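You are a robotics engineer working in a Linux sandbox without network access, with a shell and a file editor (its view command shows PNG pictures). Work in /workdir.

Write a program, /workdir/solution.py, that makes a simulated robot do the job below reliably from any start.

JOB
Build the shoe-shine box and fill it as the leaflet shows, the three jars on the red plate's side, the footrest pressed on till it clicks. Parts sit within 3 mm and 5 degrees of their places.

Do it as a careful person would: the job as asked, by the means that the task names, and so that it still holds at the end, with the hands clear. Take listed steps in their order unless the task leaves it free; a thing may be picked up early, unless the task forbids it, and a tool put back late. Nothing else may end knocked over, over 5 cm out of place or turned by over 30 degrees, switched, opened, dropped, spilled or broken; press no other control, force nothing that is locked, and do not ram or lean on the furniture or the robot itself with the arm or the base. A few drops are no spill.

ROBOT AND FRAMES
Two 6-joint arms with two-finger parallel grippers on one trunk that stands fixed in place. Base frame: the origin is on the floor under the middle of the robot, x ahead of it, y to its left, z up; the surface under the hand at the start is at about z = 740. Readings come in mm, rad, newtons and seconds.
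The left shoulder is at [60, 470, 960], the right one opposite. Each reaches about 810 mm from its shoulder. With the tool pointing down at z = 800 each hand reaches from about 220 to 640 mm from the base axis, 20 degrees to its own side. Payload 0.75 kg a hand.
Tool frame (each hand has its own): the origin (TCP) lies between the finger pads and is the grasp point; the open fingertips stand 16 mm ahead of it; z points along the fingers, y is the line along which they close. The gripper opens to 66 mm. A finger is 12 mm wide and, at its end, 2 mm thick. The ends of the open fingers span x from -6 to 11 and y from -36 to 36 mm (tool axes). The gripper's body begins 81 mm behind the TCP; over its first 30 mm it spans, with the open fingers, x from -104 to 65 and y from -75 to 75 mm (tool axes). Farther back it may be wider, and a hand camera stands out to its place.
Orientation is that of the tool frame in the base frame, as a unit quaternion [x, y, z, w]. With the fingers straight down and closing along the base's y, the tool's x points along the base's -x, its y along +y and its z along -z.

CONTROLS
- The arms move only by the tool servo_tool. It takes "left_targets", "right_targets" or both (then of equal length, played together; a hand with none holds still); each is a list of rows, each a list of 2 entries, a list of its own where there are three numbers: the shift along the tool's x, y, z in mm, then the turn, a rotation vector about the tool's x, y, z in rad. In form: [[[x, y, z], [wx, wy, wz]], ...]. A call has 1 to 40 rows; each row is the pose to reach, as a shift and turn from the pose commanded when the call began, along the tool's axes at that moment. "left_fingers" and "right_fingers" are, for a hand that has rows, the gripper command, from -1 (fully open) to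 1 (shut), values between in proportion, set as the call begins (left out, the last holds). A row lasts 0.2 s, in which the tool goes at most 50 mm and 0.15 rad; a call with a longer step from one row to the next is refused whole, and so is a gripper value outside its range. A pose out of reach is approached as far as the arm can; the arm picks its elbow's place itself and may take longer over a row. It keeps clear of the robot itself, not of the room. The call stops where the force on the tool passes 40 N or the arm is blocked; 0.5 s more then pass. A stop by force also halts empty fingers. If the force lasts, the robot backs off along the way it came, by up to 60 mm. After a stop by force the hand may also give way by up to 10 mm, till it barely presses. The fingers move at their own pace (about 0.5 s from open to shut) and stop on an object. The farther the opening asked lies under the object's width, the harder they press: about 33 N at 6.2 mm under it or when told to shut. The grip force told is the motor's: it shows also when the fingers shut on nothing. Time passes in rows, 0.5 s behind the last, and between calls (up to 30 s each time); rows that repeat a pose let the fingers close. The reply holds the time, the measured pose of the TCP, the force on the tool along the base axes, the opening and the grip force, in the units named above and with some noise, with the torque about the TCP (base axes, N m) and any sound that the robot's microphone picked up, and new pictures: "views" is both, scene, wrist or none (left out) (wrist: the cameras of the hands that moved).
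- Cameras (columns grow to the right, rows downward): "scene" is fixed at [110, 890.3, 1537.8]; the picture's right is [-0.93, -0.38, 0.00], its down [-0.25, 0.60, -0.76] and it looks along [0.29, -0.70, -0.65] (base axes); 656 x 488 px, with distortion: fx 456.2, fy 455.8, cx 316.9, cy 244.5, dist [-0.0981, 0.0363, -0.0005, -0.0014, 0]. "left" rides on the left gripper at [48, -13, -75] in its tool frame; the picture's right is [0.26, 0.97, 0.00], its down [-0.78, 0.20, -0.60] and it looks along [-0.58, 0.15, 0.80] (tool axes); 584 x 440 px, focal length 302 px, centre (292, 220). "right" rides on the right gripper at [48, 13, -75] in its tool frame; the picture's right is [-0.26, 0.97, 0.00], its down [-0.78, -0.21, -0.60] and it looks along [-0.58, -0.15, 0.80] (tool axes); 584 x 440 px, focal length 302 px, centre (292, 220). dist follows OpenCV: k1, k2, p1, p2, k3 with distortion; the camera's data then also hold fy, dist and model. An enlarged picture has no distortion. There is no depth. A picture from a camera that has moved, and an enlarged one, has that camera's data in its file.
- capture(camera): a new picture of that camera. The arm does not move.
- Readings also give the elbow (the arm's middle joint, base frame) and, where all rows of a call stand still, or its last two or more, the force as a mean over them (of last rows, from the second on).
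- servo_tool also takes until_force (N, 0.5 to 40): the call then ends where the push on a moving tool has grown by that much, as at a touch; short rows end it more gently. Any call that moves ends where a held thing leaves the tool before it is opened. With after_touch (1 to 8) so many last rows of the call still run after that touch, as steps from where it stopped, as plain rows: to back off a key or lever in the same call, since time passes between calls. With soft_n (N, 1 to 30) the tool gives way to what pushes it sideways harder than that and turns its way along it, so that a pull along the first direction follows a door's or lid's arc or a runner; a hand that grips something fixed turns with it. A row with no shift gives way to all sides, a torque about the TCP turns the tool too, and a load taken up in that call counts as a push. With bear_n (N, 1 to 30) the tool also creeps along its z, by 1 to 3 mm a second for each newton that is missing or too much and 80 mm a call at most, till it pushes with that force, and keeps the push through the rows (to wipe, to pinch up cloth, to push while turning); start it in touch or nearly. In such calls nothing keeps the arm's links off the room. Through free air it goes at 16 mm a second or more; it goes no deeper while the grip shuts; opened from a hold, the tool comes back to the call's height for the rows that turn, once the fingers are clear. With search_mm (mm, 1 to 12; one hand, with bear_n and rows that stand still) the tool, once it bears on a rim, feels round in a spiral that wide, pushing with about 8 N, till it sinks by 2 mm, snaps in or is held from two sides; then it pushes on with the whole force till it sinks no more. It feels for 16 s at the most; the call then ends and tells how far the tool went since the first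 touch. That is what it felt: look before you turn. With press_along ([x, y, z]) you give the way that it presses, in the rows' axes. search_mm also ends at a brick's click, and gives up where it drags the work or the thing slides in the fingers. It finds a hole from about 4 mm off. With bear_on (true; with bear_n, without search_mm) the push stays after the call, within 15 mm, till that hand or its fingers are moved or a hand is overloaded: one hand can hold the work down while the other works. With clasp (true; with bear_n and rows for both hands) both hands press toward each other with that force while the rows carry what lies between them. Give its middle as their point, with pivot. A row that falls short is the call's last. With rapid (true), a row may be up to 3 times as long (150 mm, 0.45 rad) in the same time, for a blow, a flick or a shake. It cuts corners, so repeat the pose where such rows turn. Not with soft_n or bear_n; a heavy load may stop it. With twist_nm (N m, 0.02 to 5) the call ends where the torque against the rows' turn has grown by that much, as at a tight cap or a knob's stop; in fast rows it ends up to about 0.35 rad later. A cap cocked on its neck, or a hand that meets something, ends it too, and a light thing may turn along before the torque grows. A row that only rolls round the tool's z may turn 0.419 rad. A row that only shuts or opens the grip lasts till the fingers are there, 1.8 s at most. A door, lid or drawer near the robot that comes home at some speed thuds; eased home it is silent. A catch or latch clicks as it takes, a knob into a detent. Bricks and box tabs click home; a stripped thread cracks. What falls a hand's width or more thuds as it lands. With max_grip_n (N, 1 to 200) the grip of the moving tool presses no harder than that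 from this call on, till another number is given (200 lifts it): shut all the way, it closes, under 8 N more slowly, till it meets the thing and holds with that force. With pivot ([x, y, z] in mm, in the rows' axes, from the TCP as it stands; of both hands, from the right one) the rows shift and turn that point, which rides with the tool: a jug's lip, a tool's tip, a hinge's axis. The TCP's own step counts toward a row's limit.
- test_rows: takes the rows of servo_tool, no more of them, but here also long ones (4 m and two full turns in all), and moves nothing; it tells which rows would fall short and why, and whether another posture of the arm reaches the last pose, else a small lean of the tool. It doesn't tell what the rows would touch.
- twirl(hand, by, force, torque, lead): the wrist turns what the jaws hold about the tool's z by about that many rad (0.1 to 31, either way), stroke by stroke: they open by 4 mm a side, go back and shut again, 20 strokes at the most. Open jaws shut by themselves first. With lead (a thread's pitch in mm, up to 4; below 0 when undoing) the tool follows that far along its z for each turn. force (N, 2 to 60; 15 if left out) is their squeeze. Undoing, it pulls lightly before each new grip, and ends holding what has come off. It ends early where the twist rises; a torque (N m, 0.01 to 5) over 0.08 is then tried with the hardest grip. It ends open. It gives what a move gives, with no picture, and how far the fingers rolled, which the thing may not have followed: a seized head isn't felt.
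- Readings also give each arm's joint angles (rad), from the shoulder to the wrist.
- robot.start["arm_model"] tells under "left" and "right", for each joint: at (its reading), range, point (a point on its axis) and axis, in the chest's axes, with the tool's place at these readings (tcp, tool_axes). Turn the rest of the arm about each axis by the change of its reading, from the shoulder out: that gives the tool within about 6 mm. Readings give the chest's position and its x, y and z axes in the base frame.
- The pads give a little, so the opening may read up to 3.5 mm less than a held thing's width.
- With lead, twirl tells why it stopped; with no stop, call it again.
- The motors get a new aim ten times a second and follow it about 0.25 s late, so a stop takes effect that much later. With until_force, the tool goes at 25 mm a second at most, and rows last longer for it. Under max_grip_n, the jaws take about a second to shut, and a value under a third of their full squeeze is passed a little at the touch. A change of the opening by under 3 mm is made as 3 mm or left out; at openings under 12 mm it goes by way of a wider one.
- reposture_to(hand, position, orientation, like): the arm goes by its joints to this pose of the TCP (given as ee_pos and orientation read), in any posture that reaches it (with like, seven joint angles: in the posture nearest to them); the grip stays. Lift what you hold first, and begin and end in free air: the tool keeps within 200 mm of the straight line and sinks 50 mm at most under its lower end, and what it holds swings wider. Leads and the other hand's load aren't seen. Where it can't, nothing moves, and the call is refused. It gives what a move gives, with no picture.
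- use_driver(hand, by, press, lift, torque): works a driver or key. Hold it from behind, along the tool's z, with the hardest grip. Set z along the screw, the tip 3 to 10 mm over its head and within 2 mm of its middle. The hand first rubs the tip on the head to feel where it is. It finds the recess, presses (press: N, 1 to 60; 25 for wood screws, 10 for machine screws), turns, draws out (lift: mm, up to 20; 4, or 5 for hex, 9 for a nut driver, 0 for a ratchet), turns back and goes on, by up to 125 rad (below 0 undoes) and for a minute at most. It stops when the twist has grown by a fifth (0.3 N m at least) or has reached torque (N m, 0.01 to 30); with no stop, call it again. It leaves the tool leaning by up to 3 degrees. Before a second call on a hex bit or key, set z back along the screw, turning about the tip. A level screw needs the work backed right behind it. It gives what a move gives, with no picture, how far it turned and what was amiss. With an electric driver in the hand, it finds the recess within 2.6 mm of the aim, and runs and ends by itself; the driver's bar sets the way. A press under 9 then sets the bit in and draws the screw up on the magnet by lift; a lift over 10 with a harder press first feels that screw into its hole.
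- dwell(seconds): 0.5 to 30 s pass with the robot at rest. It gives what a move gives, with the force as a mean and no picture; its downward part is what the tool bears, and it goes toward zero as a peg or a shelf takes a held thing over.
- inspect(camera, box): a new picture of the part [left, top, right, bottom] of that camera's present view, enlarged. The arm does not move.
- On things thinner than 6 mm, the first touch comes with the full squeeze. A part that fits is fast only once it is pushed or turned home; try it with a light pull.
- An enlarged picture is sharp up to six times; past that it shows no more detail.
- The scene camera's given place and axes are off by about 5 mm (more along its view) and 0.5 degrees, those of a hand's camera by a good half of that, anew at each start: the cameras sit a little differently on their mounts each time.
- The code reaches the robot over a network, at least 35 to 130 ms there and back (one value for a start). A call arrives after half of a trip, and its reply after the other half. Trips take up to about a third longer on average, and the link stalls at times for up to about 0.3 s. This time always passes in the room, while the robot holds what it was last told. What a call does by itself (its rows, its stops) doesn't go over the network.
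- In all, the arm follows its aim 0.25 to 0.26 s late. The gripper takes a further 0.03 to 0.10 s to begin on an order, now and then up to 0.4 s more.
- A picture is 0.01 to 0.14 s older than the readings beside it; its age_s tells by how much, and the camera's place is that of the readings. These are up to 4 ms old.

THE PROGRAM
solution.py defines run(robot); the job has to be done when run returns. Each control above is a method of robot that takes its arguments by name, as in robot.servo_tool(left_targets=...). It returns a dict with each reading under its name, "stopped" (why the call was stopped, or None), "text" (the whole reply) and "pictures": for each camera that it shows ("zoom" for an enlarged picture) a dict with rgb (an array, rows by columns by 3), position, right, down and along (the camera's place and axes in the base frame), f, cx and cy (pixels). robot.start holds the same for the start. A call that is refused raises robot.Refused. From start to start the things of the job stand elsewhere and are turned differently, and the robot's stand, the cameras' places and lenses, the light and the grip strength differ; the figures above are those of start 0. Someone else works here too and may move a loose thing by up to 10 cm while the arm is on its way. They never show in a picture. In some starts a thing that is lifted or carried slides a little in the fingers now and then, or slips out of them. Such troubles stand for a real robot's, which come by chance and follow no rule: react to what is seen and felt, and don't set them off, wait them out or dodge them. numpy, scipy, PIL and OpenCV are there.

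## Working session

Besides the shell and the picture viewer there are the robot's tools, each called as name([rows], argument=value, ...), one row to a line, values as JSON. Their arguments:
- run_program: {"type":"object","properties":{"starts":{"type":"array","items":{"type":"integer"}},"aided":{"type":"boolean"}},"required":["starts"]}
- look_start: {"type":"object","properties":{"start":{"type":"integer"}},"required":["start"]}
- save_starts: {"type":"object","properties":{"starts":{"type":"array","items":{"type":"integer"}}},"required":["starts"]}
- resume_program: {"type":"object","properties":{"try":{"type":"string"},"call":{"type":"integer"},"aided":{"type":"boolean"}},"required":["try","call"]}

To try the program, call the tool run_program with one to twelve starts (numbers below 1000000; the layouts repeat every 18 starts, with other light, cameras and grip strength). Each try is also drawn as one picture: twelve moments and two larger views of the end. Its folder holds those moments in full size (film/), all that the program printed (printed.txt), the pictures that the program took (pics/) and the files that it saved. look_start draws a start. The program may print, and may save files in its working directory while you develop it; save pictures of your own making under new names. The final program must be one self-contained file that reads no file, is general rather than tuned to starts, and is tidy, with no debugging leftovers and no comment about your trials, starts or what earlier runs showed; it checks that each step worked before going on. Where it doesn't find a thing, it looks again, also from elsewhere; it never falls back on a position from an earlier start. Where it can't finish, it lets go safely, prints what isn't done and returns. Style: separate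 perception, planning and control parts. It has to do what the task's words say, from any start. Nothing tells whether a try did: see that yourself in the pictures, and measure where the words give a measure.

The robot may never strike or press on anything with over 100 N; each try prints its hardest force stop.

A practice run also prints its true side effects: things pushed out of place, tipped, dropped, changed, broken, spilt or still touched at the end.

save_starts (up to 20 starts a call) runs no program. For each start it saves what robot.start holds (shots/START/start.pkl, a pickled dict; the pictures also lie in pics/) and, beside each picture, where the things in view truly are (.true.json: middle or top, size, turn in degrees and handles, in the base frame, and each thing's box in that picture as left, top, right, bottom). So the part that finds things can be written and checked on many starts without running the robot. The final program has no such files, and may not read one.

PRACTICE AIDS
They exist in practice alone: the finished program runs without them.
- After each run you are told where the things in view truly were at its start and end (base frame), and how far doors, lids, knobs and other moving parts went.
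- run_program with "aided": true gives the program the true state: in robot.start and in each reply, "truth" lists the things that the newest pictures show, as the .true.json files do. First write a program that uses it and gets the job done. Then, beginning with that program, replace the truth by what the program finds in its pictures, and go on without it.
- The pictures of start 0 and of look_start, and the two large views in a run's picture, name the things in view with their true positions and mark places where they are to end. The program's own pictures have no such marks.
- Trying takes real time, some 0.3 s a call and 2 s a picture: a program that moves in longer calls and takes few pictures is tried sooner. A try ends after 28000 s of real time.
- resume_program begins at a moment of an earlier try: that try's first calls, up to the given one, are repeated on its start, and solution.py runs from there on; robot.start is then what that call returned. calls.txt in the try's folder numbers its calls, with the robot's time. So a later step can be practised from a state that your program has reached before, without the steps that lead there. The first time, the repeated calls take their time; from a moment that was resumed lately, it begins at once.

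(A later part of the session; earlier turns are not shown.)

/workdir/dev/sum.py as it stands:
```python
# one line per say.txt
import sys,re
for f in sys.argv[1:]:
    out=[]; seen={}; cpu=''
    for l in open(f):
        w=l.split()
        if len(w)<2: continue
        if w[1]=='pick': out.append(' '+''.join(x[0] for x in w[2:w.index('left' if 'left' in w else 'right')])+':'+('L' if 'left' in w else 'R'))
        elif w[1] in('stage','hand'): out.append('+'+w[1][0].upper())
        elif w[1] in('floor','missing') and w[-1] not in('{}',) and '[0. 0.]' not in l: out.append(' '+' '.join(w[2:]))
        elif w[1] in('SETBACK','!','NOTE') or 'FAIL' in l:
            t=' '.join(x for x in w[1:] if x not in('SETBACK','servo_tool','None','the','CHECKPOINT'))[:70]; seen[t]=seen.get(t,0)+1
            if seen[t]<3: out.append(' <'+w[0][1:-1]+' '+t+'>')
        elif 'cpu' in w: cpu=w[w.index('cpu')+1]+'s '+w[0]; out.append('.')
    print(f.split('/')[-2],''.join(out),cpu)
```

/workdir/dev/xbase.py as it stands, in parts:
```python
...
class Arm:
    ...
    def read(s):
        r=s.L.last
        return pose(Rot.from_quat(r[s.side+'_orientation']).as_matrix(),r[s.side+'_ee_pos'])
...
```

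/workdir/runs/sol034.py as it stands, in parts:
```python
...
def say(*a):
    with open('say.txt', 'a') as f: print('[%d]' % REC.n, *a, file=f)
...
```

View /workdir/runs/034_start56/film.png

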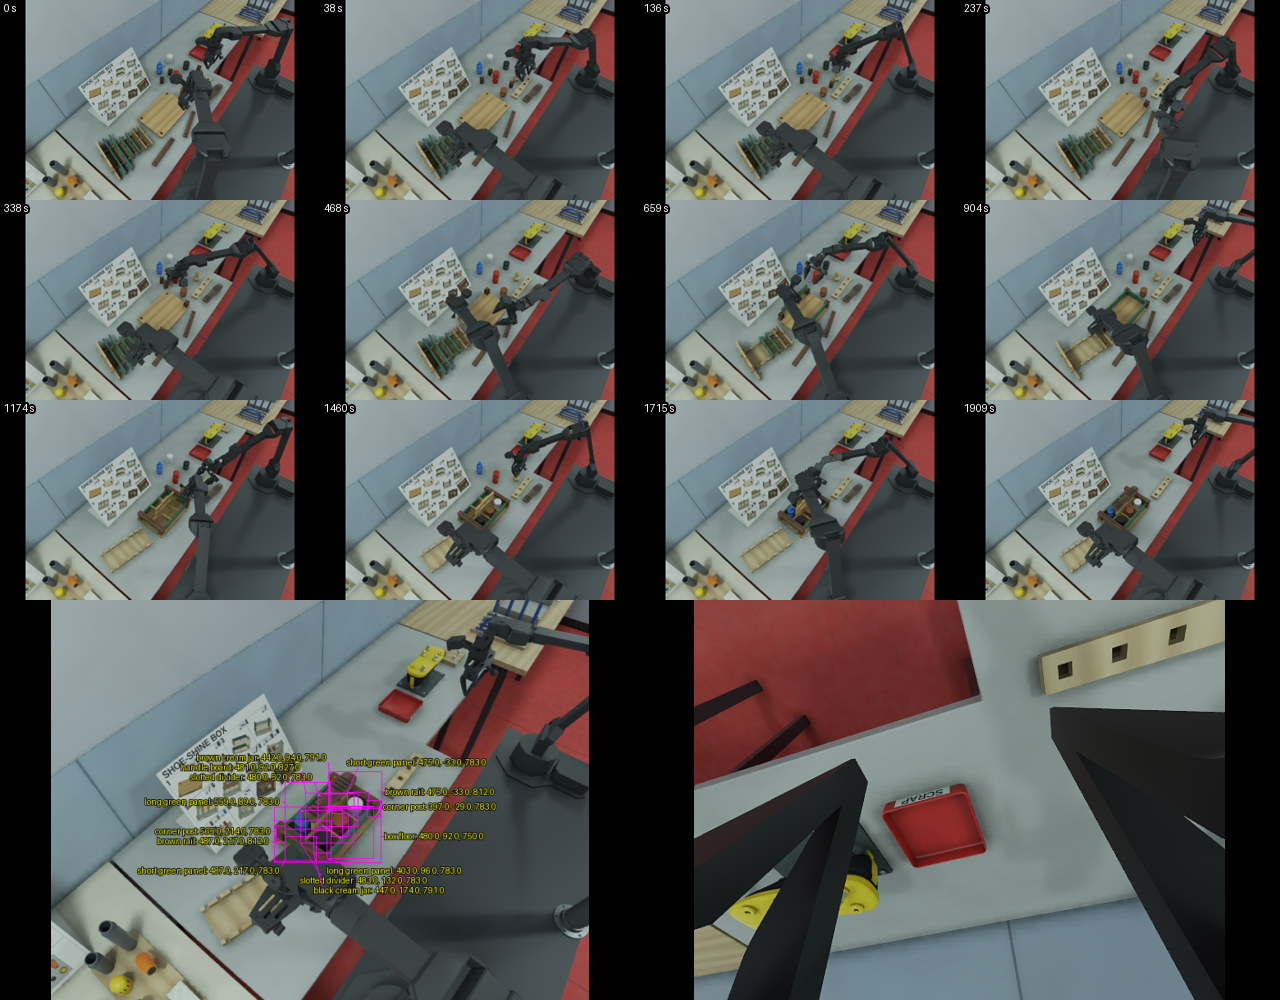

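```bash
cd /workdir
cat > dev/rep.sh <<'E'
#!/bin/bash
# rep.sh RUN: short report for each start of a run
cd /workdir
for d in runs/$1_start*; do python3 dev/sum.py $d/say.txt | cut -c1-1300; grep final $d/say.txt | tail -1 | python3 -c "
import sys,re
s=sys.stdin.read(); v=re.findall(r\"\('([^']*)', '([\d.]+)/([\d.]+)'\)\",s)
print('   final n',len(v),'worst',max(v,key=lambda x:float(x[1])) if v else None, max(v,key=lambda x:float(x[2])) if v else None)"; done
E
chmod +x dev/rep.sh; dev/rep.sh 034 | grep final; df -h /workdir | tail -1
```

```text
   final n 20 worst ('corne', '1.1', '0.2') ('corne', '0.6', '0.9')
   final n 20 worst ('bottl', '1.8', '0.1') ('short', '0.5', '0.7')
   final n 20 worst ('bottl', '1.5', '0.1') ('corne', '0.2', '1.0')
   final n 20 worst ('white', '1.3', '0.0') ('short', '0.5', '0.7')
/dev/vda        252G   17G   65G  21% /
```

run_program(starts=[62,63,64,69,71,84])

```text
start 62: the program ran to its end; ended at 1791 s after 1012 calls; force stops 0; side effects: none; picture: runs/035_start62/film.png
truly, at the start (base frame, mm): box floor middle [437.0, -53.0, 750.0], turned -92.0 degrees; long green panel middle [422.0, 339.0, 769.0], turned 11.0 degrees; short green panel middle [437.0, 261.0, 769.0], turned 11.0 degrees; slotted divider middle [452.0, 182.0, 769.0], turned 11.0 degrees; brown rail middle [284.0, 151.0, 746.0], turned 5.0 degrees; long green panel middle [429.0, 300.0, 769.0], turned 11.0 degrees; short green panel middle [445.0, 222.0, 769.0], turned 11.0 degrees; slotted divider middle [460.0, 143.0, 769.0], turned 11.0 degrees; brown rail middle [289.0, -109.0, 746.0], turned 2.0 degrees; handle board middle [414.0, 379.0, 813.0], turned 11.0 degrees; corner post middle [495.0, -257.0, 775.0],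 turned 96.0 degrees; corner post middle [683.0, -215.0, 775.0], turned -99.0 degrees; corner post middle [396.0, -363.0, 780.0], turned -87.0 degrees; corner post middle [461.0, -407.0, 775.0], turned 110.0 degrees; black cream jar middle [391.0, -500.0, 771.0], turned 102.0 degrees; brown cream jar middle [692.0, -349.0, 771.0], turned -56.0 degrees
truly, at the end (base frame, mm): box floor middle [438.0, -52.0, 750.0], turned -93.0 degrees; long green panel middle [517.0, -56.0, 783.0], turned 87.0 degrees; short green panel middle [444.0, 73.0, 783.0], turned 177.0 degrees; slotted divider middle [441.0, -13.0, 783.0], turned -3.0 degrees; brown rail middle [444.0, 72.0, 812.0], turned -93.0 degrees; long green panel middle [361.0, -49.0, 783.0], turned -93.0 degrees; short green panel middle [433.0, -178.0, 783.0], turned -3.0 degrees; slotted divider middle [437.0, -93.0, 783.0], turned 177.0 degrees; brown rail middle [433.0, -177.0, 812.0], turned 87.0 degrees; handle board middle [439.0, -53.0, 827.0], turned 87.0 degrees; corner post middle [510.0, -181.0, 783.0], turned 87.0 degrees; corner post middle [522.0, 69.0, 783.0], turned 177.0 degrees; corner post middle [355.0, -174.0, 783.0], turned -4.0 degrees; corner post middle [366.0, 76.0, 783.0], turned -93.0 degrees; black cream jar middle [403.0, 29.0, 791.0], turned 26.0 degrees; brown cream jar middle [399.0, -50.0, 791.0], turned -90.0 degrees
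The box is built and filled.

start 63: the program ran to its end; ended at 1982 s after 989 calls; force stops 0; side effects: none; picture: runs/035_start63/film.png
truly, at the start (base frame, mm): box floor middle [457.0, 85.0, 750.0], turned -95.0 degrees; long green panel middle [444.0, 502.0, 769.0], turned 11.0 degrees; short green panel middle [460.0, 424.0, 769.0], turned 11.0 degrees; slotted divider middle [476.0, 345.0, 769.0], turned 11.0 degrees; brown rail middle [305.0, 263.0, 746.0], turned -2.0 degrees; long green panel middle [452.0, 463.0, 769.0], turned 11.0 degrees; short green panel middle [468.0, 385.0, 769.0], turned 11.0 degrees; slotted divider middle [484.0, 306.0, 769.0], turned 11.0 degrees; brown rail middle [301.0, 0.0, 746.0], turned -7.0 degrees; handle board middle [436.0, 542.0, 813.0], turned 11.0 degrees; corner post middle [660.0, -281.0, 775.0], turned 124.0 degrees; corner post middle [549.0, -221.0, 775.0], turned -11.0 degrees; corner post middle [574.0, -329.0, 775.0], turned -15.0 degrees; corner post middle [473.0, -339.0, 775.0], turned 177.0 degrees; black cream jar middle [365.0, -396.0, 771.0], turned 106.0 degrees; brown cream jar middle [470.0, -165.0, 771.0], turned 155.0 degrees
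truly, at the end (base frame, mm): box floor middle [457.0, 85.0, 750.0], turned -95.0 degrees; long green panel middle [380.0, 92.0, 783.0], turned -95.0 degrees; short green panel middle [445.0, -40.0, 783.0], turned -5.0 degrees; slotted divider middle [461.0, 124.0, 783.0], turned 175.0 degrees; brown rail middle [470.0, 209.0, 812.0], turned -95.0 degrees; long green panel middle [536.0, 77.0, 783.0], turned 85.0 degrees; short green panel middle [469.0, 210.0, 783.0], turned 174.0 degrees; slotted divider middle [453.0, 44.0, 783.0], turned 175.0 degrees; brown rail middle [446.0, -40.0, 812.0], turned -96.0 degrees; handle board middle [457.0, 84.0, 827.0], turned 85.0 degrees; corner post middle [548.0, 202.0, 783.0], turned 174.0 degrees; corner post middle [524.0, -47.0, 783.0], turned 85.0 degrees; corner post middle [392.0, 217.0, 783.0], turned -95.0 degrees; black cream jar middle [426.0, 168.0, 791.0], turned 40.0 degrees; brown cream jar middle [419.0, 88.0, 791.0], turned 75.0 degrees; white cream jar middle [411.0, 8.0, 791.0], turned -132.0 degrees
The box is built and filled.

start 64: the program ran to its end; ended at 1451 s after 791 calls; force stops 0; side effects: none; picture: runs/035_start64/film.png
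truly, at the start (base frame, mm): box floor middle [501.0, -3.0, 750.0], turned -88.0 degrees; long green panel middle [435.0, 389.0, 769.0], turned -6.0 degrees; short green panel middle [427.0, 309.0, 769.0], turned -6.0 degrees; slotted divider middle [418.0, 230.0, 769.0], turned -6.0 degrees; brown rail middle [289.0, 135.0, 746.0], turned -169.0 degrees; long green panel middle [431.0, 349.0, 769.0], turned -6.0 degrees; short green panel middle [422.0, 269.0, 769.0], turned -6.0 degrees; slotted divider middle [414.0, 190.0, 769.0], turned -6.0 degrees; brown rail middle [274.0, -95.0, 746.0], turned -1.0 degrees; handle board middle [439.0, 429.0, 813.0], turned -6.0 degrees; corner post middle [732.0, -473.0, 775.0], turned 27.0 degrees; corner post middle [505.0, -206.0, 775.0], turned 84.0 degrees; corner post middle [350.0, -27.0, 775.0], turned 160.0 degrees; corner post middle [337.0, -139.0, 775.0], turned 103.0 degrees; black cream jar middle [553.0, -505.0, 771.0], turned 50.0 degrees; brown cream jar middle [517.0, -422.0, 771.0], turned 73.0 degrees
truly, at the end (base frame, mm): box floor middle [501.0, -4.0, 750.0], turned -88.0 degrees; long green panel middle [580.0, 0.0, 783.0], turned 92.0 degrees; short green panel middle [505.0, -128.0, 783.0], turned 2.0 degrees; slotted divider middle [499.0, 37.0, 783.0], turned -178.0 degrees; brown rail middle [497.0, 121.0, 812.0], turned 92.0 degrees; long green panel middle [423.0, -6.0, 783.0], turned -88.0 degrees; short green panel middle [496.0, 122.0, 783.0], turned -178.0 degrees; slotted divider middle [502.0, -43.0, 783.0], turned 2.0 degrees; brown rail middle [274.0, -95.0, 746.0], turned -1.0 degrees; handle board middle [500.0, -3.0, 828.0], turned 92.0 degrees; corner post middle [419.0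, 118.0, 783.0], turned -87.0 degrees; corner post middle [584.0, -126.0, 783.0], turned 92.0 degrees; corner post middle [428.0, -132.0, 783.0], turned 2.0 degrees; corner post middle [575.0, 124.0, 783.0], turned -178.0 degrees; black cream jar middle [553.0, -505.0, 771.0], turned 50.0 degrees; brown cream jar middle [517.0, -422.0, 771.0], turned 73.0 degrees
Stopped: there is no way to take the rail
Not done: rail, brown jar, black jar, white jar, brush, bottle, can, footrest, the footrest's click.

start 69: the program ran to its end; ended at 1751 s after 929 calls; force stops 0; side effects: none; picture: runs/035_start69/film.png
truly, at the start (base frame, mm): box floor middle [446.0, -17.0, 750.0], turned -96.0 degrees; long green panel middle [469.0, 391.0, 769.0], turned 9.0 degrees; short green panel middle [482.0, 312.0, 769.0], turned 9.0 degrees; slotted divider middle [494.0, 233.0, 769.0], turned 9.0 degrees; brown rail middle [284.0, 113.0, 746.0], turned 1.0 degrees; long green panel middle [476.0, 352.0, 769.0], turned 9.0 degrees; short green panel middle [488.0, 272.0, 769.0], turned 9.0 degrees; slotted divider middle [500.0, 193.0, 769.0], turned 9.0 degrees; brown rail middle [285.0, -142.0, 746.0], turned -2.0 degrees; handle board middle [463.0, 431.0, 813.0], turned 9.0 degrees; corner post middle [537.0, -489.0, 775.0], turned 30.0 degrees; corner post middle [601.0, 36.0, 775.0], turned 121.0 degrees; corner post middle [601.0, -129.0, 775.0], turned 7.0 degrees; corner post middle [453.0, -494.0, 775.0], turned 23.0 degrees; black cream jar middle [672.0, -301.0, 771.0], turned 100.0 degrees; brown cream jar middle [613.0, -503.0, 771.0], turned -57.0 degrees
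truly, at the end (base frame, mm): box floor middle [447.0, -18.0, 750.0], turned -96.0 degrees; long green panel middle [526.0, -26.0, 783.0], turned 84.0 degrees; short green panel middle [434.0, -142.0, 783.0], turned -6.0 degrees; slotted divider middle [452.0, 22.0, 783.0], turned -6.0 degrees; brown rail middle [462.0, 106.0, 812.0], turned -96.0 degrees; long green panel middle [370.0, -9.0, 783.0], turned -96.0 degrees; short green panel middle [462.0, 107.0, 783.0], turned 174.0 degrees; slotted divider middle [443.0, -58.0, 783.0], turned -6.0 degrees; brown rail middle [435.0, -142.0, 812.0], turned 84.0 degrees; handle board middle [448.0, -19.0, 827.0], turned -96.0 degrees; corner post middle [356.0, -133.0, 783.0], turned -6.0 degrees; corner post middle [539.0, 98.0, 783.0], turned 174.0 degrees; corner post middle [384.0, 115.0, 783.0], turned -96.0 degrees; corner post middle [511.0, -151.0, 783.0], turned 84.0 degrees; black cream jar middle [418.0, 67.0, 791.0], turned 139.0 degrees; brown cream jar middle [409.0, -13.0, 791.0], turned -109.0 degrees
The box is built and filled.

start 71: the program ran to its end; ended at 1918 s after 999 calls; force stops 0; side effects: none; picture: runs/035_start71/film.png
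truly, at the start (base frame, mm): box floor middle [455.0, 80.0, 750.0], turned -90.0 degrees; long green panel middle [447.0, 487.0, 769.0], turned 3.0 degrees; short green panel middle [452.0, 407.0, 769.0], turned 3.0 degrees; slotted divider middle [456.0, 328.0, 769.0], turned 3.0 degrees; brown rail middle [289.0, 232.0, 746.0], turned -8.0 degrees; long green panel middle [450.0, 447.0, 769.0], turned 3.0 degrees; short green panel middle [454.0, 367.0, 769.0], turned 3.0 degrees; slotted divider middle [458.0, 288.0, 769.0], turned 3.0 degrees; brown rail middle [287.0, -29.0, 746.0], turned 0.0 degrees; handle board middle [445.0, 527.0, 813.0], turned 3.0 degrees; corner post middle [635.0, -154.0, 775.0], turned -103.0 degrees; corner post middle [565.0, -279.0, 775.0], turned 42.0 degrees; corner post middle [546.0, -356.0, 775.0], turned -65.0 degrees; corner post middle [574.0, -107.0, 775.0], turned -107.0 degrees; black cream jar middle [475.0, -326.0, 771.0], turned -27.0 degrees; brown cream jar middle [662.0, -68.0, 771.0], turned 178.0 degrees
truly, at the end (base frame, mm): box floor middle [455.0, 80.0, 750.0], turned -90.0 degrees; long green panel middle [377.0, 80.0, 783.0], turned -90.0 degrees; short green panel middle [455.0, 206.0, 783.0], turned -180.0 degrees; slotted divider middle [455.0, 121.0, 783.0], turned -180.0 degrees; brown rail middle [456.0, 205.0, 812.0], turned 90.0 degrees; long green panel middle [533.0, 80.0, 783.0], turned 90.0 degrees; short green panel middle [455.0, -45.0, 783.0], turned 0.0 degrees; slotted divider middle [455.0, 41.0, 783.0], turned -180.0 degrees; brown rail middle [455.0, -44.0, 812.0], turned -90.0 degrees; handle board middle [455.0, 81.0, 827.0], turned 90.0 degrees; corner post middle [533.0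, 205.0, 783.0], turned 180.0 degrees; corner post middle [533.0, -45.0, 783.0], turned 90.0 degrees; corner post middle [377.0, 205.0, 783.0], turned -90.0 degrees; black cream jar middle [416.0, 159.0, 791.0], turned -102.0 degrees; brown cream jar middle [417.0, 79.0, 791.0], turned -166.0 degrees; white cream jar middle [416.0, 1.0, 791.0], turned -142.0 degrees
The box is built and filled.

start 84: the program ran to its end; ended at 2067 s after 1125 calls; force stops 0; side effects: none; picture: runs/035_start84/film.png
truly, at the start (base frame, mm): box floor middle [484.0, 142.0, 750.0], turned 81.0 degrees; long green panel middle [438.0, 560.0, 769.0], turned 5.0 degrees; short green panel middle [445.0, 480.0, 769.0], turned 5.0 degrees; slotted divider middle [452.0, 401.0, 769.0], turned 5.0 degrees; brown rail middle [278.0, 281.0, 746.0], turned 2.0 degrees; long green panel middle [442.0, 520.0, 769.0], turned 5.0 degrees; short green panel middle [449.0, 440.0, 769.0], turned 5.0 degrees; slotted divider middle [456.0, 361.0, 769.0], turned 5.0 degrees; brown rail middle [272.0, 48.0, 746.0], turned -1.0 degrees; handle board middle [434.0, 600.0, 813.0], turned 5.0 degrees; corner post middle [488.0, -88.0, 754.0], turned 64.0 degrees; corner post middle [682.0, -104.0, 775.0], turned -47.0 degrees; corner post middle [534.0, -68.0, 775.0], turned 144.0 degrees; corner post middle [531.0, -331.0, 775.0], turned 99.0 degrees; black cream jar middle [413.0, -357.0, 771.0], turned 54.0 degrees; brown cream jar middle [597.0, -217.0, 771.0], turned 178.0 degrees
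truly, at the end (base frame, mm): box floor middle [453.0, 160.0, 750.0], turned 81.0 degrees; long green panel middle [376.0, 172.0, 783.0], turned -99.0 degrees; short green panel middle [472.0, 284.0, 783.0], turned 171.0 degrees; slotted divider middle [446.0, 120.0, 783.0], turned 171.0 degrees; brown rail middle [472.0, 284.0, 812.0], turned -99.0 degrees; long green panel middle [530.0, 148.0, 783.0], turned 81.0 degrees; short green panel middle [433.0, 36.0, 783.0], turned -9.0 degrees; slotted divider middle [459.0, 199.0, 783.0], turned -9.0 degrees; brown rail middle [434.0, 36.0, 812.0], turned 81.0 degrees; handle board middle [452.0, 159.0, 827.0], turned 81.0 degrees; corner post middle [511.0, 25.0, 783.0], turned 81.0 degrees; corner post middle [549.0, 272.0, 783.0], turned 171.0 degrees; corner post middle [395.0, 296.0, 783.0], turned -99.0 degrees; corner post middle [356.0, 48.0, 783.0], turned -9.0 degrees; black cream jar middle [478.0, 74.0, 791.0], turned -18.0 degrees; brown cream jar middle [492.0, 153.0, 791.0], turned 171.0 degrees
The box is built and filled.
```

```bash
cd /workdir; dev/rep.sh 035; tail -45 runs/035_start64/say.txt | cut -c1-200
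```

```text
035_start62  cp:R. cp:R. cp:R. cp:R+S cp:L. lp:L. lp:L+S lp:R. sp:L. sp:L+S sp:R. d:L. d:L+S d:R. hb:L. r:R. r:L. bj:R <761 brown jar does not sit right> bj:R. bj:R. wj:R. b:R. b:R. c:R. f:R. <991 ! {'heard': 'snap'}> 280s [981]
   final n 20 worst ('white', '1.2', '0.0') ('short', '0.6', '0.8')
035_start63  cp:R. cp:R. cp:R+S cp:L. cp:R+S cp:L. lp:L. lp:L+S lp:L. sp:L. sp:L. d:L. d:L. hb:L. r:L. r:R. bj:R. bj:R+S bj:L <703 black jar is not where it was> bj:L. wj:R. b:R+S b:L. b:R+S b:L. c:R. f:R. <969 ! {'heard': 'snap'}> 343s [958]
   final n 20 worst ('bottl', '1.7', '0.1') ('short', '0.6', '0.5')
035_start64  cp:R. cp:R. cp:L. cp:R+S cp:L. lp:L. lp:L+S lp:R+S lp:L. sp:L. sp:L+S sp:R. d:L. d:L+S d:R. hb:L. r:L. <684 there is no way to take rail> <684 there is no way to take rail> <790 FAIL Setback('there is no way to take rail') t=1438> 203s [684]
   final n 0 worst None None
035_start69  cp:R. cp:R. cp:L. cp:R+S cp:L. lp:L. lp:L+S lp:R. sp:L. sp:L+S sp:R. d:L. d:L. hb:L. r:R. r:L. bj:R. bj:R. wj:R <707 white jar is not where it was> wj:R. b:R. b:R+S b:L. c:R. f:R. <908 ! {'heard': 'snap'}> 298s [900]
   final n 20 worst ('long ', '1.0', '0.1') ('short', '0.5', '0.6')
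035_start71  cp:R. cp:R. cp:R+S cp:L. cp:R+S cp:L. lp:L. lp:L+S lp:L. sp:L. sp:L+S sp:R. d:L. d:L. hb:L. r:R <612 ! stopped in row 9 (right hand): held thing left tool; commanded pose > <613 rail is not where it was> r:L. r:R. bj:R. bj:R. wj:R. b:R+S b:L. b:R+S b:L. c:R. f:R <977 ! {'heard': 'snap'}>. 330s [980]
   final n 20 worst ('bottl', '1.4', '0.1') ('corne', '0.5', '0.6')
035_start84  move [-34.64 20. ] 0 cp:R. cp:L. cp:R+S cp:L. cp:R <287 corner post is turned otherwise> cp:R+S cp:L <325 corner post is turned otherwise>+S cp:L. lp:L. lp:L+S lp:L. sp:L. sp:L. d:L. d:L. hb:L. r:L. r:L. bj:R+S <794 ! stopped in row 12 (right hand): held thing left tool; commanded pose> <795 brown jar is not where it was> bj:L. bj:R. wj:R+S wj:L. b:R. b:R. c:R+S c:L. f:R. <1101 ! {'heard': 'snap'}> 497s [1091]
   final n 20 worst ('corne', '1.9', '0.4') ('corne', '0.8', '0.7')
[599]    at [ 0.1 -0.4 25.8  0.1 -0.8 25.1]
[600] divider [ 0.4 -0.4 25.4  0.4 -0.8 24.7] [11.8 10.8 -2.6] hand [ -10.    -0.2   37.1    0.  -164.6   -0.5]
[601]    at [-0.8  0.1 12.8 -0.8 -0.1 11.9]
[602] divider [-0.7 -0.2 13.3 -0.7 -0.7 12.1] [-2.  -3.6  2.3] hand [ -10.1   -0.4   36.8    0.1 -164.5   -0.9]
[603]    at [ 0.4  0.4  1.   0.4 -0.1  1.1]
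[604] divider [ 0.3  0.2  1.3  0.3 -0.3  1.3] [ 0.3 -0.2  2.3] hand [ -10.1   -0.5   36.5    0.  -164.4   -1.2]
[608] left True 0.4 mm 1.4 deg
[608] CHECKPOINT divider[-0.2 -0.2 -0.1 -0.7  0.   0. ] cpu 195 t=1050
[608] pick handle board left [ 22.     0.   118.    -0.    -2.62  -0.  ]
[620] place
[632]    hover 1 [-0.8 -0.1 -1.2 -0.8  0.1 -1.6] aside [-1.3  0.  -1.3  0. ] lean [ 0.3  0.7  0.3 -0.1]
[633]    at [-0.4  0.1 47.5 -0.6  0.3 38.6]
[634] handle board [-0.7  0.3 47.5 -0.9  0.5 38.5] [ 3.9 -2.2  1.4] hand [ -39.    -0.1  112.7 -173.9    0.2  -46.2]
[638]    hover 3 [ 0.9  0.6  2.5  0.9 -0.5  2.7] aside [0.9 0.  0.9 0. ] lean [ 0.3  0.7  0.3 -0.1]
[639]    at [ 0.5  0.5 38.   0.3 -0.5 29. ]
[640] handle board [ 0.6  0.5 37.9  0.5 -0.3 29.1] [ 2.5 -2.1  2.2] hand [ -38.9   -0.3  112.7 -173.8    0.2  -46.1]
[641]    at [-0.5 -0.2 16.8 -0.5 -0.3 15.6]
[642] handle board [-0.3 -0.1 16.7 -0.3 -0.1 15.5] [ 14.6 -13.   -2. ] hand [ -38.9   -0.5  112.9 -173.7    0.2  -46.1]
[643]    at [-0.4 -0.7  1.  -0.4 -0.6  0.3]
[644] handle board [-0.1 -0.6  0.8 -0.1 -0.8  0.3] [ 1.8 -2.3  2.6] hand [ -38.6   -0.5  113.1 -173.7    0.1  -46.1]
[648] left True 0.5 mm 0.2 deg
[648] CHECKPOINT handle board[ 0.  -0.1 -0.   0.1 -0.   0. ] cpu 199 t=1111
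[648] pick rail left [-31.64   0.    19.23   3.11  -0.     0.41]
[661] place
[673]    hover 2 [ 0.7 -0.4  0.2  0.7 -0.2  0.6] aside [0. 0. 0. 0.] lean [0.  0.6 1.1 0.6]
[675]    at [0.7 0.6 5.7 0.7 1.1 5.8]
[676] rail [0.6 0.5 5.2 0.6 1.1 5.3] [ 1.5 -2.2  3.1] hand [ 25.7   0.1  28.7 177.4  -0.3  26.5]
[679]    at [ 1.2 -0.5 -1.   1.2 -0.7 -0. ]
[680] rail [ 1.2 -0.4 -0.3  1.2 -0.6 -0.5] [ 1.8 -3.5 13.1] hand [ 25.6   0.   28.6 177.4  -0.3  27.2]
[684] left True 1.0 mm 0.2 deg
[684] CHECKPOINT rail[ 0.8 -0.3 -0.2 -0.   0.  -0. ] cpu 203 t=1167
[684] SETBACK there is no way to take the rail
[684] SETBACK there is no way to take the rail
[684] SETBACK there is no way to take the rail
[705] searched {} [('white jar', array([ 697.68, -235.15,  740.14,   -0.  ,   -0.  ,   -0.  ]))]
[705] SETBACK there is no way to take the rail
[705] SETBACK there is no way to take the rail
[705] SETBACK there is no way to take the rail
[771] searched {} [('white jar', array([ 697.74, -235.23,  740.22,   -0.  ,   -0.  ,   -0.  ]))]
[771] SETBACK there is no way to take the rail
[771] SETBACK there is no way to take the rail
[771] SETBACK there is no way to take the rail
[790] searched {} [('white jar', array([ 697.71, -235.25,  740.23,   -0.  ,   -0.  ,   -0.  ]))]
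[790] SETBACK there is no way to take the rail
[790] CHECKPOINT FAIL Setback('there is no way to take the rail') t=1438
```

```bash
cd /workdir; cat src/g_grasps.py src/h_planning.py
```

```text
# ======================================================================================
# Planning: where things belong, and how they can be held
# ======================================================================================

FITS = {
    POST: (None, 7.0, 12.0, (0.3, 0.3, 0.35, 1.6, 1.6, 1.5)),
    LONG_PANEL: (POST, 114.0, WALL, (0.5, 0.4, 0.3, 1.0, 0.15, 0.2)),
    SHORT_PANEL: (POST, 67.0, WALL, (0.5, 0.4, 0.3, 1.0, 0.25, 0.3)),
    DIVIDER: (LONG_PANEL, 74.5, WALL, (0.5, 0.5, 0.3, 1.0, 0.2, 0.4)),
    HANDLE: (SHORT_PANEL, 121.5, WALL, (0.5, 0.4, 0.3, 0.8, 0.15, 0.2)),
    RAIL: (POST, POST_Y, 12.0, (1.5, 1.5, 0.4, 0.7, 0.3, 1.0)),
    FOOTREST: (HANDLE, 28.0, 9.0, (0.8, 1.8, 1.5, 1.5, 1.0, 1.0)),
}
STANDS = (None, 20.0, WALL, (4.0, 4.0, 0.2, 0.15, 0.15, 0.1))
TOLERANCE, ANGLE_TOLERANCE = 3.0, 5.0


class Goal:
    """A place in the box, in the floor's frame.

    A part meets its mates at two mouths, `span` either way along its x, and goes into them by
    `rise` mm. Then it is free to move within its `play`. A round thing has to stand within `limit` mm.
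    """

    def __init__(self, kind, x, y, z, yaw=0):
        self.kind, self.T, self.body = kind, upright(x, y, z, yaw * RAD), None
        self.limit = TOLERANCE - 1.3
        self.mate, self.span, self.rise, play = FITS.get(kind, STANDS)
        self.play = leeway(*play)
        self.ends = vec((-self.span, 0, kind.shape.low[2]), (self.span, 0, kind.shape.low[2]))
        self.mouths = self.ends + self.rise * UP


def leaflet_steps():
    """The leaflet's steps in their order; within a step the order is free."""
    corners = ((-1, -1), (1, -1), (1, 1), (-1, 1))
    return [
        [Goal(POST, sx * POST_X, sy * POST_Y, 0, 90 * k) for k, (sx, sy) in enumerate(corners)],
        [Goal(LONG_PANEL, 0, s * POST_Y, 0, 90 + 90 * s) for s in (-1, 1)],
        [Goal(SHORT_PANEL, s * POST_X, 0, 0, 90 * s) for s in (-1, 1)],
        [Goal(DIVIDER, s * DIVIDER_X, 0, 0, 90) for s in (-1, 1)],
        [Goal(HANDLE, 0, 0, 0)],
        [Goal(RAIL, s * POST_X, 0, 46, 90) for s in (-1, 1)],
        [Goal(kind, s * ITEM_X, -ITEM_Y, 0) for s, kind in ((0, BROWN_JAR), (-1, BLACK_JAR), (1, WHITE_JAR))],
        [Goal(kind, s * ITEM_X, ITEM_Y, 0) for s, kind in ((0, BRUSH), (-1, BOTTLE), (1, CAN))],
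        [Goal(FOOTREST, 0, 0, 126)],
    ]


class Box:
    """The box, as far as it is built."""

    def __init__(self, scene):
        self.scene, self.steps = scene, leaflet_steps()
        self.goals = [goal for step in self.steps for goal in step]

    def open_goals(self):
        """The empty goals of the first step that is not done."""
        steps = ([goal for goal in step if goal.body is None] for step in self.steps)
        return next((goals for goals in steps if goals), [])

    def loose(self, kind):
        return [body for body in self.scene.all(kind) if body.seat is None]

    def open_places(self, kind):
        """The poses in the box at which a missing thing of some kind may well be."""
        empty = [goal for goal in self.goals if goal.body is None]
        if kind.round:
            return [self.place(goal) @ shift(x, y) for goal in empty if goal.kind.round
                    for x, y in ((0, 0), (-10, -7), (-10, 7), (10, -7), (10, 7))]
        return [self.place(goal) for goal in empty if goal.kind is kind]

    def mates(self, goal):
        """The filled goals whose parts take a goal's two ends; none if that is the floor."""
        filled = [g for g in self.goals if g.kind is goal.mate and g.body is not None]
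        return [min(filled, key=lambda g: g.kind.shape.distance(apply(inverse(g.T), [mouth])))
                for mouth in apply(goal.T, goal.mouths) if filled]

    def lean(self, goal):
        """How far each of a goal's mouths is from its place, in its axes, as the mates really stand."""
        off = np.zeros((2, 3))
        for k, mate in enumerate(self.mates(goal)):
            off[k] = apply(inverse(goal.T) @ mate.body.T @ inverse(mate.T) @ goal.T, goal.mouths[k]) - goal.mouths[k]
        return off

    def place(self, goal):
        return self.scene.floor.world() @ goal.T

    def misfit(self, goal, body):
        """How far each end of a body is from its place, in the goal's axes."""
        return apply(inverse(self.place(goal)) @ body.world(), goal.ends) - goal.ends

    def error(self, goal, body):
        """How far a body is from its place, in mm at its middle and in degrees."""
        T = inverse(self.place(goal)) @ body.world()
        angle = tilt_of(T) if goal.kind.round else min(norm(rot_log(T[:3, :3] @ rot_z(goal.kind.same)), 1))
        off = apply(T, body.shape.middle) - body.shape.middle
        return norm(off * (1, 1, 0.4 if goal.kind.round else 1)), angle / RAD

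    def sits(self, goal, body):
        """Whether a body is at its place. One that fits into others cannot be as far off as it may seem."""
        distance, angle = self.error(goal, body)
        if goal.kind is FOOTREST:
            return distance < 2 * TOLERANCE and angle < 2 * ANGLE_TOLERANCE
        if goal.kind.round:
            return distance < goal.limit and angle < ANGLE_TOLERANCE
        return distance < TOLERANCE + 0.5 and angle < ANGLE_TOLERANCE + 1 and self.misfit(goal, body)[:, 2].max() < 2.5

    def displaced(self, goal):
        """Whether the part at a goal has clearly left its place."""
        if goal.kind is RAIL:
            return self.misfit(goal, goal.body)[:, 2].max() > 4.5
        covered = self.goals[-1].body is not None
        return goal.kind.round and self.error(goal, goal.body)[0] > goal.limit + 0.5 + 1.3 * covered

    def fill(self, goal, body):
        """Notes that a body sits at a goal, and so within the play that it has there."""
        belief, yaw = self.scene.belief, yaw_of(inverse(self.place(goal)) @ body.world())
        belief.attach(body, self.scene.floor)
        belief.turn(body, pose(rot_z(-yaw if goal.kind.round else wrap(yaw, np.pi) - yaw)))
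        if goal.kind.round:
            self.scene.stand(body)
        else:
            belief.loosen(body, wobble(body, 0.5))
            belief.update(body, self.scene.floor, goal.T, np.linalg.inv(0.4 * goal.play))
        goal.body, body.seat, body.play = body, goal.T, goal.play

    def release(self, body):
        """Notes that a body sits at no goal."""
        self.scene.belief.attach(body, None)
        for goal in self.goals:
            if goal.body is body:
                goal.body = body.seat = None

    def make_do(self, goals):
        """Gives some goals the job's whole tolerance; tells whether that has filled one."""
        for goal in goals:
            goal.limit = TOLERANCE
        self.take_stock()
        return any(goal.body for goal in goals)

    def take_stock(self):
        """Empties the goals whose parts are gone or off, and fills those at which a loose part sits."""
        for goal in self.goals:
            if goal.body not in self.scene.things:
                goal.body = None
            elif self.displaced(goal):
                self.release(goal.body)
            for body in self.loose(goal.kind):
                if goal.body is None and body.parent is None and self.sits(goal, body):
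                    self.fill(goal, body)


class Grasp:
    """A tool pose in a thing's frame, the thing's width there, and how unwelcome that hold is."""

    def __init__(self, T, width, cost=0.0):
        self.T, self.width, self.cost = T, width, cost
        self.opening = min(FULL_GAP, width + 13)


def pinches(point, closing, width, cost=0.0, ahead=0.0, count=24):
    """The grasps that close along an axis on a point, which lies `ahead` of the TCP."""
    y = unit(closing)
    z = unit(np.cross(y, np.cross(-UP, y))) if abs(y[2]) < 0.9 else vec(0, 1, 0)
    square_on = pose(np.c_[np.cross(y, z), y, z], point)
    return [Grasp(square_on @ pose(rot_y(pitch) @ rot_z(roll)) @ pose(p=-FINGER_TIP * ahead / 16), width, cost + ahead / 12)
            for pitch in np.arange(count) * 2 * np.pi / count for roll in HALVES]


def board_pinches(places, thickness, z=33):
    grasps = []
    for x in places:
        grasps += pinches((x, 0, z), (0, 1, 0), thickness, (x / 55) ** 2, count=48 if abs(x) > 90 else 24)
        grasps += pinches((x, 0, WALL / 2), UP, WALL, 3 + (x / 55) ** 2, 17 - thickness / 2)
    return grasps


def round_pinches(*levels):
    return [grasp for z, width, cost, ahead in levels
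            for grasp in pinches((0, 0, z), (0, 1, 0), width, cost, ahead, 48 if ahead > 12 else 24)]


def all_pinches(kind):
    if kind is POST:
        by_pin = [grasp for k, closing in enumerate(rot_z(np.arange(16) * np.pi / 16)[:, 0])
                  for grasp in pinches((0, 0, 54), closing, 9, 2.5, 12.5, 48)
                  if grasp.T[2, 2] < -0.3 and (grasp.T[2, 0] > 0.7 or (k % 2 == 0 and grasp.T[2, 0] > -0.3))]
        holds = (24, 0, 0), (36, 0.3, 0), (12, 1, 0), (23, 0.5, 8), (39, 0.5, 12)
        return by_pin + [grasp for closing in np.eye(3)[:2] for z, cost, ahead in holds
                         for grasp in pinches((0, 0, z), closing, 28, cost, ahead)]
    if kind is LONG_PANEL:
        return board_pinches((0, -22, 22, -58, 58, -75, 75, -92, 92, -106, 106), 10)
    if kind is SHORT_PANEL:
        return board_pinches((-18, 18, -33, 33, -48, 48), 10)
    if kind is DIVIDER:
        return board_pinches((20, 36, 52), 6)
    if kind is HANDLE:
        return [grasp for x, z, cost in ((0, 120, 0), (22, 118, 0.2), (45, 114, 0.7), (62, 105, 1.3), (62, 60, 2), (0, 30, 2))
                for grasp in pinches((x, 0, z), (0, 1, 0), 10, cost)] + board_pinches((105,), 10)
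    if kind is RAIL:
        return [grasp for x in (0, 25, 50) for ahead in (13, 14.5)
                for grasp in pinches((x, 0, 6), (0, 1, 0), 28, (x / 55) ** 2, ahead)]
    if kind is FOOTREST:
        return [grasp for x, width in ((0, 53), (-30, 51), (30, 55)) for ahead in (2, 8)
                for grasp in pinches((x, 0, 17), (0, 1, 0), width, (x / 25) ** 2, ahead)]
    if kind is BOTTLE:
        return round_pinches((93, 23.6, 0, 0), (94, 23.6, 0, 13), (55, 43.6, 0.5, 0), (30, 43.6, 1, 0))
    if kind is CAN:
        return round_pinches((85, 42, 0, 0), (91, 42, 0, 13), (60, 43.6, 0.3, 0), (35, 43.6, 1, 0))
    if kind is BRUSH:
        return round_pinches((67, 29.6, 0, 6), (67, 29.6, 0, 13), (70, 29.6, 1.5, 16), (42, 18, 1, 6), (24, 45, 2, 8))
    return round_pinches((45, 47, 0, 0), (54, 47, 0.3, 0), (55, 47, 0, 13), (22, 45, 1, 0))


@functools.cache
def grasps_of(kind):
    """The grasps of a kind that leave room for the hand; its `same` turns give the others."""
    grasps = all_pinches(kind)
    poses, space = np.array([g.T for g in grasps]), Space([Body(kind)], ())
    opened, shut = (space.hand(poses, np.array([getattr(g, size) for g in grasps])) for size in ("opening", "width"))
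    return list(itertools.compress(grasps, (opened > 1.5) & (shut > -1.4)))


# ======================================================================================
# Planning: room, routes and viewpoints
# ======================================================================================

FIXTURES = [Body(Kind(name, Shape().block(box).done(), "black")) for name, box in (
    ("table", (150, 1000, -900, 900, 600, TABLE_Z)), ("platform", (-200, 195, -800, 800, 600, 840)),
    ("left shoulder", (-20, 135, 395, 545, 600, 1000)), ("right shoulder", (-20, 135, -545, -395, 600, 1000)))]
BACK_OFF = 45.0


@functools.cache
def skin_of(shape, spacing):
    return shape.skin(spacing)


class Space:
    """Tells how far, up to FAR mm, a hand, an arm or a thing is from some obstacles."""

    FAR = 28.0

    def __init__(self, obstacles, fixtures=FIXTURES):
        self.obstacles = [(inverse(body.world()), body.shape) for body in (*obstacles, *fixtures)]

    def shape(self, poses, shape, spacing):
        points = skin_of(shape, spacing)
        room = np.full(len(poses), self.FAR)
        for back, obstacle in self.obstacles:
            local = back @ poses
            half = (obstacle.high - obstacle.low) / 2 + self.FAR
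            reach = np.abs(local[:, :3, :3]) @ (shape.high - shape.middle)
            middles = local[:, :3, :3] @ shape.middle + local[:, :3, 3]
            near = np.flatnonzero((np.abs(middles - obstacle.middle) < half + reach).all(1))
            for some in np.array_split(near, len(near) // 100 + 1) if len(near) else ():
                cloud = apply(local[some], points)
                inside = (np.abs(cloud - obstacle.middle) < half).all(2)
                if inside.any():
                    distances = np.full(inside.shape, self.FAR)
                    distances[inside] = obstacle.distance(cloud[inside])
                    room[some] = np.minimum(room[some], distances.min(1))
        return room

    def hand(self, poses, gap):
        fingers = [self.shape(poses @ shift(y=sign * gap / 2), shape, 6) for sign, shape in FINGER_SHAPES.items()]
        return np.min(fingers + [self.shape(poses, PALM_SHAPE, 12) - 2], axis=0)

    def arm(self, arm, postures):
        """The room of an arm in these postures, with its fingers and its load as they are."""
        poses = arm.tool.true_pose(postures)
        forearm = joint_frames(arm.side, postures + arm.tool.offsets(postures))[2]
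        room = np.minimum(self.hand(poses, arm.gap), self.shape(forearm, FOREARM_SHAPE, 24) - 6)
        if arm.held is not None:
            room = np.minimum(room, self.shape(poses @ arm.held.T, arm.held.shape, 8))
        return room


class Planner:
    """Plans the arms' ways.

    Its `whim` is how much chance adds to a grasp's cost, so that a second try differs, and its
    `daring` by how many mm it lets the hand come nearer to other things than it would like.
    """

    def __init__(self, rig, scene):
        self.rig, self.scene = rig, scene
        self.rng, self.whim, self.daring = np.random.default_rng(0), 0.0, 0.0

    def standing(self, but=None):
        """The things that are in neither hand."""
        return [b for b in self.scene.things if b is not but and all(b is not arm.held for arm in self.rig.arms)]

    def space(self, arm, others):
        """All that an arm can run into, with the other arm's bodies taken to be `others`."""
        return Space([b for b in self.scene.things if b is not arm.held] + self.scene.rack + list(others))

    def route(self, arm, goal, margin=14.0):
        """Postures that lead from the present one to `goal` with room to spare, or None."""
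        space, ends = self.space(arm, self.rig.other(arm).bodies), np.array([arm.q, goal])
        end_room = space.arm(arm, ends)
        raised = arm.tool.readings_for(shift(z=vec(25, 60, 110, 170))[:, None] @ arm.tool.true_pose(ends)).reshape(-1, 6)
        drawn = arm.tool.readings_for(arm.tool.true_pose(ends) @ shift(z=vec(-30, -80))[:, None]).reshape(-1, 6)
        share = self.rng.uniform(-0.1, 1.1, (70, 1))
        others = ends[0] + share * (ends[1] - ends[0]) + self.rng.normal(size=(70, 6)) * 0.22 - vec(0, 0.35, 0, 0, 0, 0)
        nodes = np.r_[raised, drawn, others]
        nodes = nodes[joint_room(nodes) > 0]
        nodes = np.r_[ends, nodes[space.arm(arm, nodes) > margin]] if len(nodes) else ends
        lengths = norm((nodes[:, None] - nodes) * vec(450, 450, 350, 180, 220, 120), 2) + 10
        checked = set()
        for _ in range(250):
            before = dijkstra(lengths, indices=1, return_predecessors=True)[1]
            if before[0] < 0:
                break
            path = [0]
            while path[-1] != 1:
                path.append(before[path[-1]])
            for i, j in zip(path, path[1:]):
                if (i, j) not in checked:
                    way = np.linspace(0, lengths[i, j], int(lengths[i, j] / 14) + 3)
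                    needed = np.full(len(way), margin)
                    for node, gone in ((i, way), (j, way[::-1])):
                        if node < 2:
                            needed = np.minimum(needed, end_room[node] - 1.5 + 0.1 * gone)
                    if (space.arm(arm, np.linspace(nodes[i], nodes[j], len(way))) < needed).any():
                        lengths[i, j] = lengths[j, i] = 0
                        break
                    checked.add((i, j))
            else:
                return nodes[path[1:]]
        return None

    def free_places(self, body):
        """Some poses on the table with room all round where a thing can wait, those nearest to a shoulder first."""
        grid = np.mgrid[280:640:15, -570:571:15].reshape(2, -1).T
        reach = np.min([norm(grid - shoulder[:2], 1) for shoulder in SHOULDER.values()], axis=0)
        poses = shift(*grid[reach.argsort()].T) @ resting(body.kind, body.world()[:3, :3], TABLE_Z)
        poses = poses[self.scene.on_table(apply(poses, body.shape.spots)).all(1)]
        poses = poses[norm(poses[:, :2, 3] - body.world()[:2, 3], 1) > 80]
        room = Space(self.standing(body) + self.scene.rack, ()).shape(poses, body.shape, 10)
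        chosen = []
        for T in poses[np.argsort(-room.round(), kind="stable")[:(room > 14).sum()]]:
            if len(chosen) < 12 and all(norm(T[:3, 3] - other[:3, 3]) > 40 for other in chosen):
                chosen.append(T)
        return chosen

    def hook(self, arm):
        """The tool's pose in the floor's frame with its fingertips in the hole nearest to its shoulder."""
        floor = self.scene.floor.world()
        holes = apply(floor, [(x, y, -6) for x in (-POST_X, POST_X) for y in (-POST_Y, POST_Y)])
        hole = holes[norm(holes - SHOULDER[arm.side], 1).argmin()]
        poses = pose(tool_turn(QUARTERS[:, None] + yaw_of(floor), vec(0, 10) * RAD).reshape(-1, 3, 3), hole) @ pose(p=-FINGER_TIP)
        ease = np.minimum(joint_room(arm.tool.readings_for(poses)), 0.3) - 2 * (1 + poses[:, 2, 2])
        return inverse(floor) @ poses[ease.argmax()]

    def presser(self, point):
        """The arm that can best bear down on a point with its fingertips, and its tool's pose there."""
        turns = tool_turn(np.arange(24)[:, None] * np.pi / 12, vec(0, -10, 10) * RAD).reshape(-1, 3, 3)
        poses, options = pose(turns, point) @ pose(p=-FINGER_TIP), []
        for arm in self.rig.arms:
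            postures = arm.tool.readings_for(poses)
            ease = 5 * np.minimum(joint_room(postures), 0.2) + np.minimum(postures[:, 2], 1.3) - 30 * (1 + poses[:, 2, 2])
            ease += 0.15 * self.whim * self.rng.normal() - 10 * (joint_room(postures) < 0.03)
            options.append((ease.max(), arm, poses[ease.argmax()]))
        return max(options, key=lambda option: option[0])[1:]

    def views(self, arm, target, distances, aside=()):
        """Free postures in which an arm's camera looks at a point, and their views."""
        other = self.rig.other(arm)
        turns = tool_turn(np.arange(24)[:, None] * np.pi / 12, vec(-25, -10, 5, 20, 35, 50) * RAD).reshape(-1, 3, 3)
        rays = unit(vec((0, -0.3, 1), (-0.4, -0.45, 1), (0.4, -0.45, 1), (0, 0.05, 1)))
        targets = apply(arm.camera.T, (vec(*distances)[:, None, None] * rays).reshape(-1, 3))
        postures = arm.tool.readings_for((pose(turns, target)[:, None] @ pose(p=-targets)).reshape(-1, 4, 4))
        postures = self.rng.permutation(postures[joint_room(postures) > 0.08])[:500]
        postures = postures[arm.tool.true_pose(postures)[:, 2, 3] > TABLE_Z + 55]
        postures = postures[self.space(arm, aside).arm(arm, postures) > 20][:150]
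        views = []
        for T in arm.tool.true_pose(postures):
            own = [Body(b.kind, T @ b.T) for b in (*arm.fingers.values(), arm.held) if b is not None]
            views.append(View(Frame(T @ arm.camera.T), own + list(aside[:len(other.bodies)])))
        return postures, views

    def overviews(self, arm, place, count=4):
        """Some postures, high up, from which an arm's camera sees the table round a place."""
        ground = np.r_[place[:2], TABLE_Z + 22]
        postures, views = self.views(arm, ground, (280, 340, 400))
        points = ground + np.c_[self.rng.normal(size=(80, 2)) * 65, np.zeros(80)]
        sights = [view.shows(points, self.scene.things) / view.project(ground)[1] for view in views]
        eyes = np.reshape([view.camera.T[:3, 3] for view in views], (-1, 3))
        usable = arm.tool.true_pose(postures)[:, 2, 3] > TABLE_Z + 180
        chosen, wanted = [], np.ones(len(points))
        while usable.any() and len(chosen) < count:
            best = np.argmax(np.where(usable, np.array(sights) @ wanted, -1))
            chosen.append(postures[best])
            wanted[sights[best] > 0] *= 0.4
            usable &= norm(eyes - eyes[best], 1) > 90
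        return chosen


class Lookout:
    """Postures for the free hand, each the one from which its camera would add most to what is
    known of how the held thing lies against its `mates`, one at each of the `points`."""

    def __init__(self, planner, holder, mates, points, last):
        self.belief, self.arm, self.swivel = planner.rig.belief, planner.rig.other(holder), swivel(holder.held)
        self.subjects = list(dict.fromkeys([planner.scene.floor, *mates, holder.held]))
        things, self.middle = planner.scene.things, points.mean(0)
        swept = [Body(b.kind, T @ b.T) for T in (last, last @ shift(z=-BACK_OFF)) for b in holder.bodies[:3]]
        postures, views = planner.views(self.arm, self.middle, (130, 175, 240, 330), holder.bodies + swept)
        near = np.vstack([points + (0, 0, z) for z in (2, 20)])
        blockers = [b for b in things if b not in self.subjects[1:]]
        sight = [view.shows(near, blockers).mean() / view.project(self.middle)[1] ** 0.3 for view in views]
        self.options = [(postures[k], views[k].camera.T[:3, 3], self._information(views[k], things))
                        for k in np.argsort(sight)[::-1][:50]]
        weights = vec(0.55 if holder.held.kind in BOARDS else 1, 1, 0.45)[:, None]
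        axes = (last @ holder.held.T)[:3, :3]
        self.tests = np.vstack([weights * self._motion(pose(axes, point), {holder.held: 1, mate: -1})[:3]
                                for mate, point in zip(mates, points)])

    def _motion(self, T, signs):
        """A sum of the subjects' motions at the pose T, by the errors of the subjects and the camera."""
        blocks = [signs.get(b, 0) * adjoint(inverse(T) @ b.world()) for b in self.subjects]
        return np.hstack(blocks + [signs.get(None, 0) * adjoint(inverse(T) @ pose(p=self.middle))])

    def _information(self, view, things):
        motions = [self._motion(b.world(), {b: 1, None: -1}) for b in self.subjects]
        return sum(J.T @ Edges(view, b, things, b).promise() @ J for J, b in zip(motions, self.subjects))

    def __iter__(self):
        while self.options:
            J = np.vstack([self.belief.jacobian(b, self.subjects[0]) for b in self.subjects])
            P = np.pad(J @ self.belief.P @ J.T, (0, 6))
            P[-12:-6, -12:-6] += self.swivel
            P[-6:, -6:] = leeway(0.5, 0.5, 0.5, 0.12, 0.12, 0.12)

            def doubt(option):
                after = np.linalg.solve(np.eye(len(P)) + P @ option[2], P)
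                return np.trace(self.tests @ after @ self.tests.T) * (1 + 0.03 * norm(option[0] - self.arm.q))

            posture, eye, _ = min(self.options, key=doubt)
            self.options = [option for option in self.options if norm(option[1] - eye) > 60]
            yield posture
```

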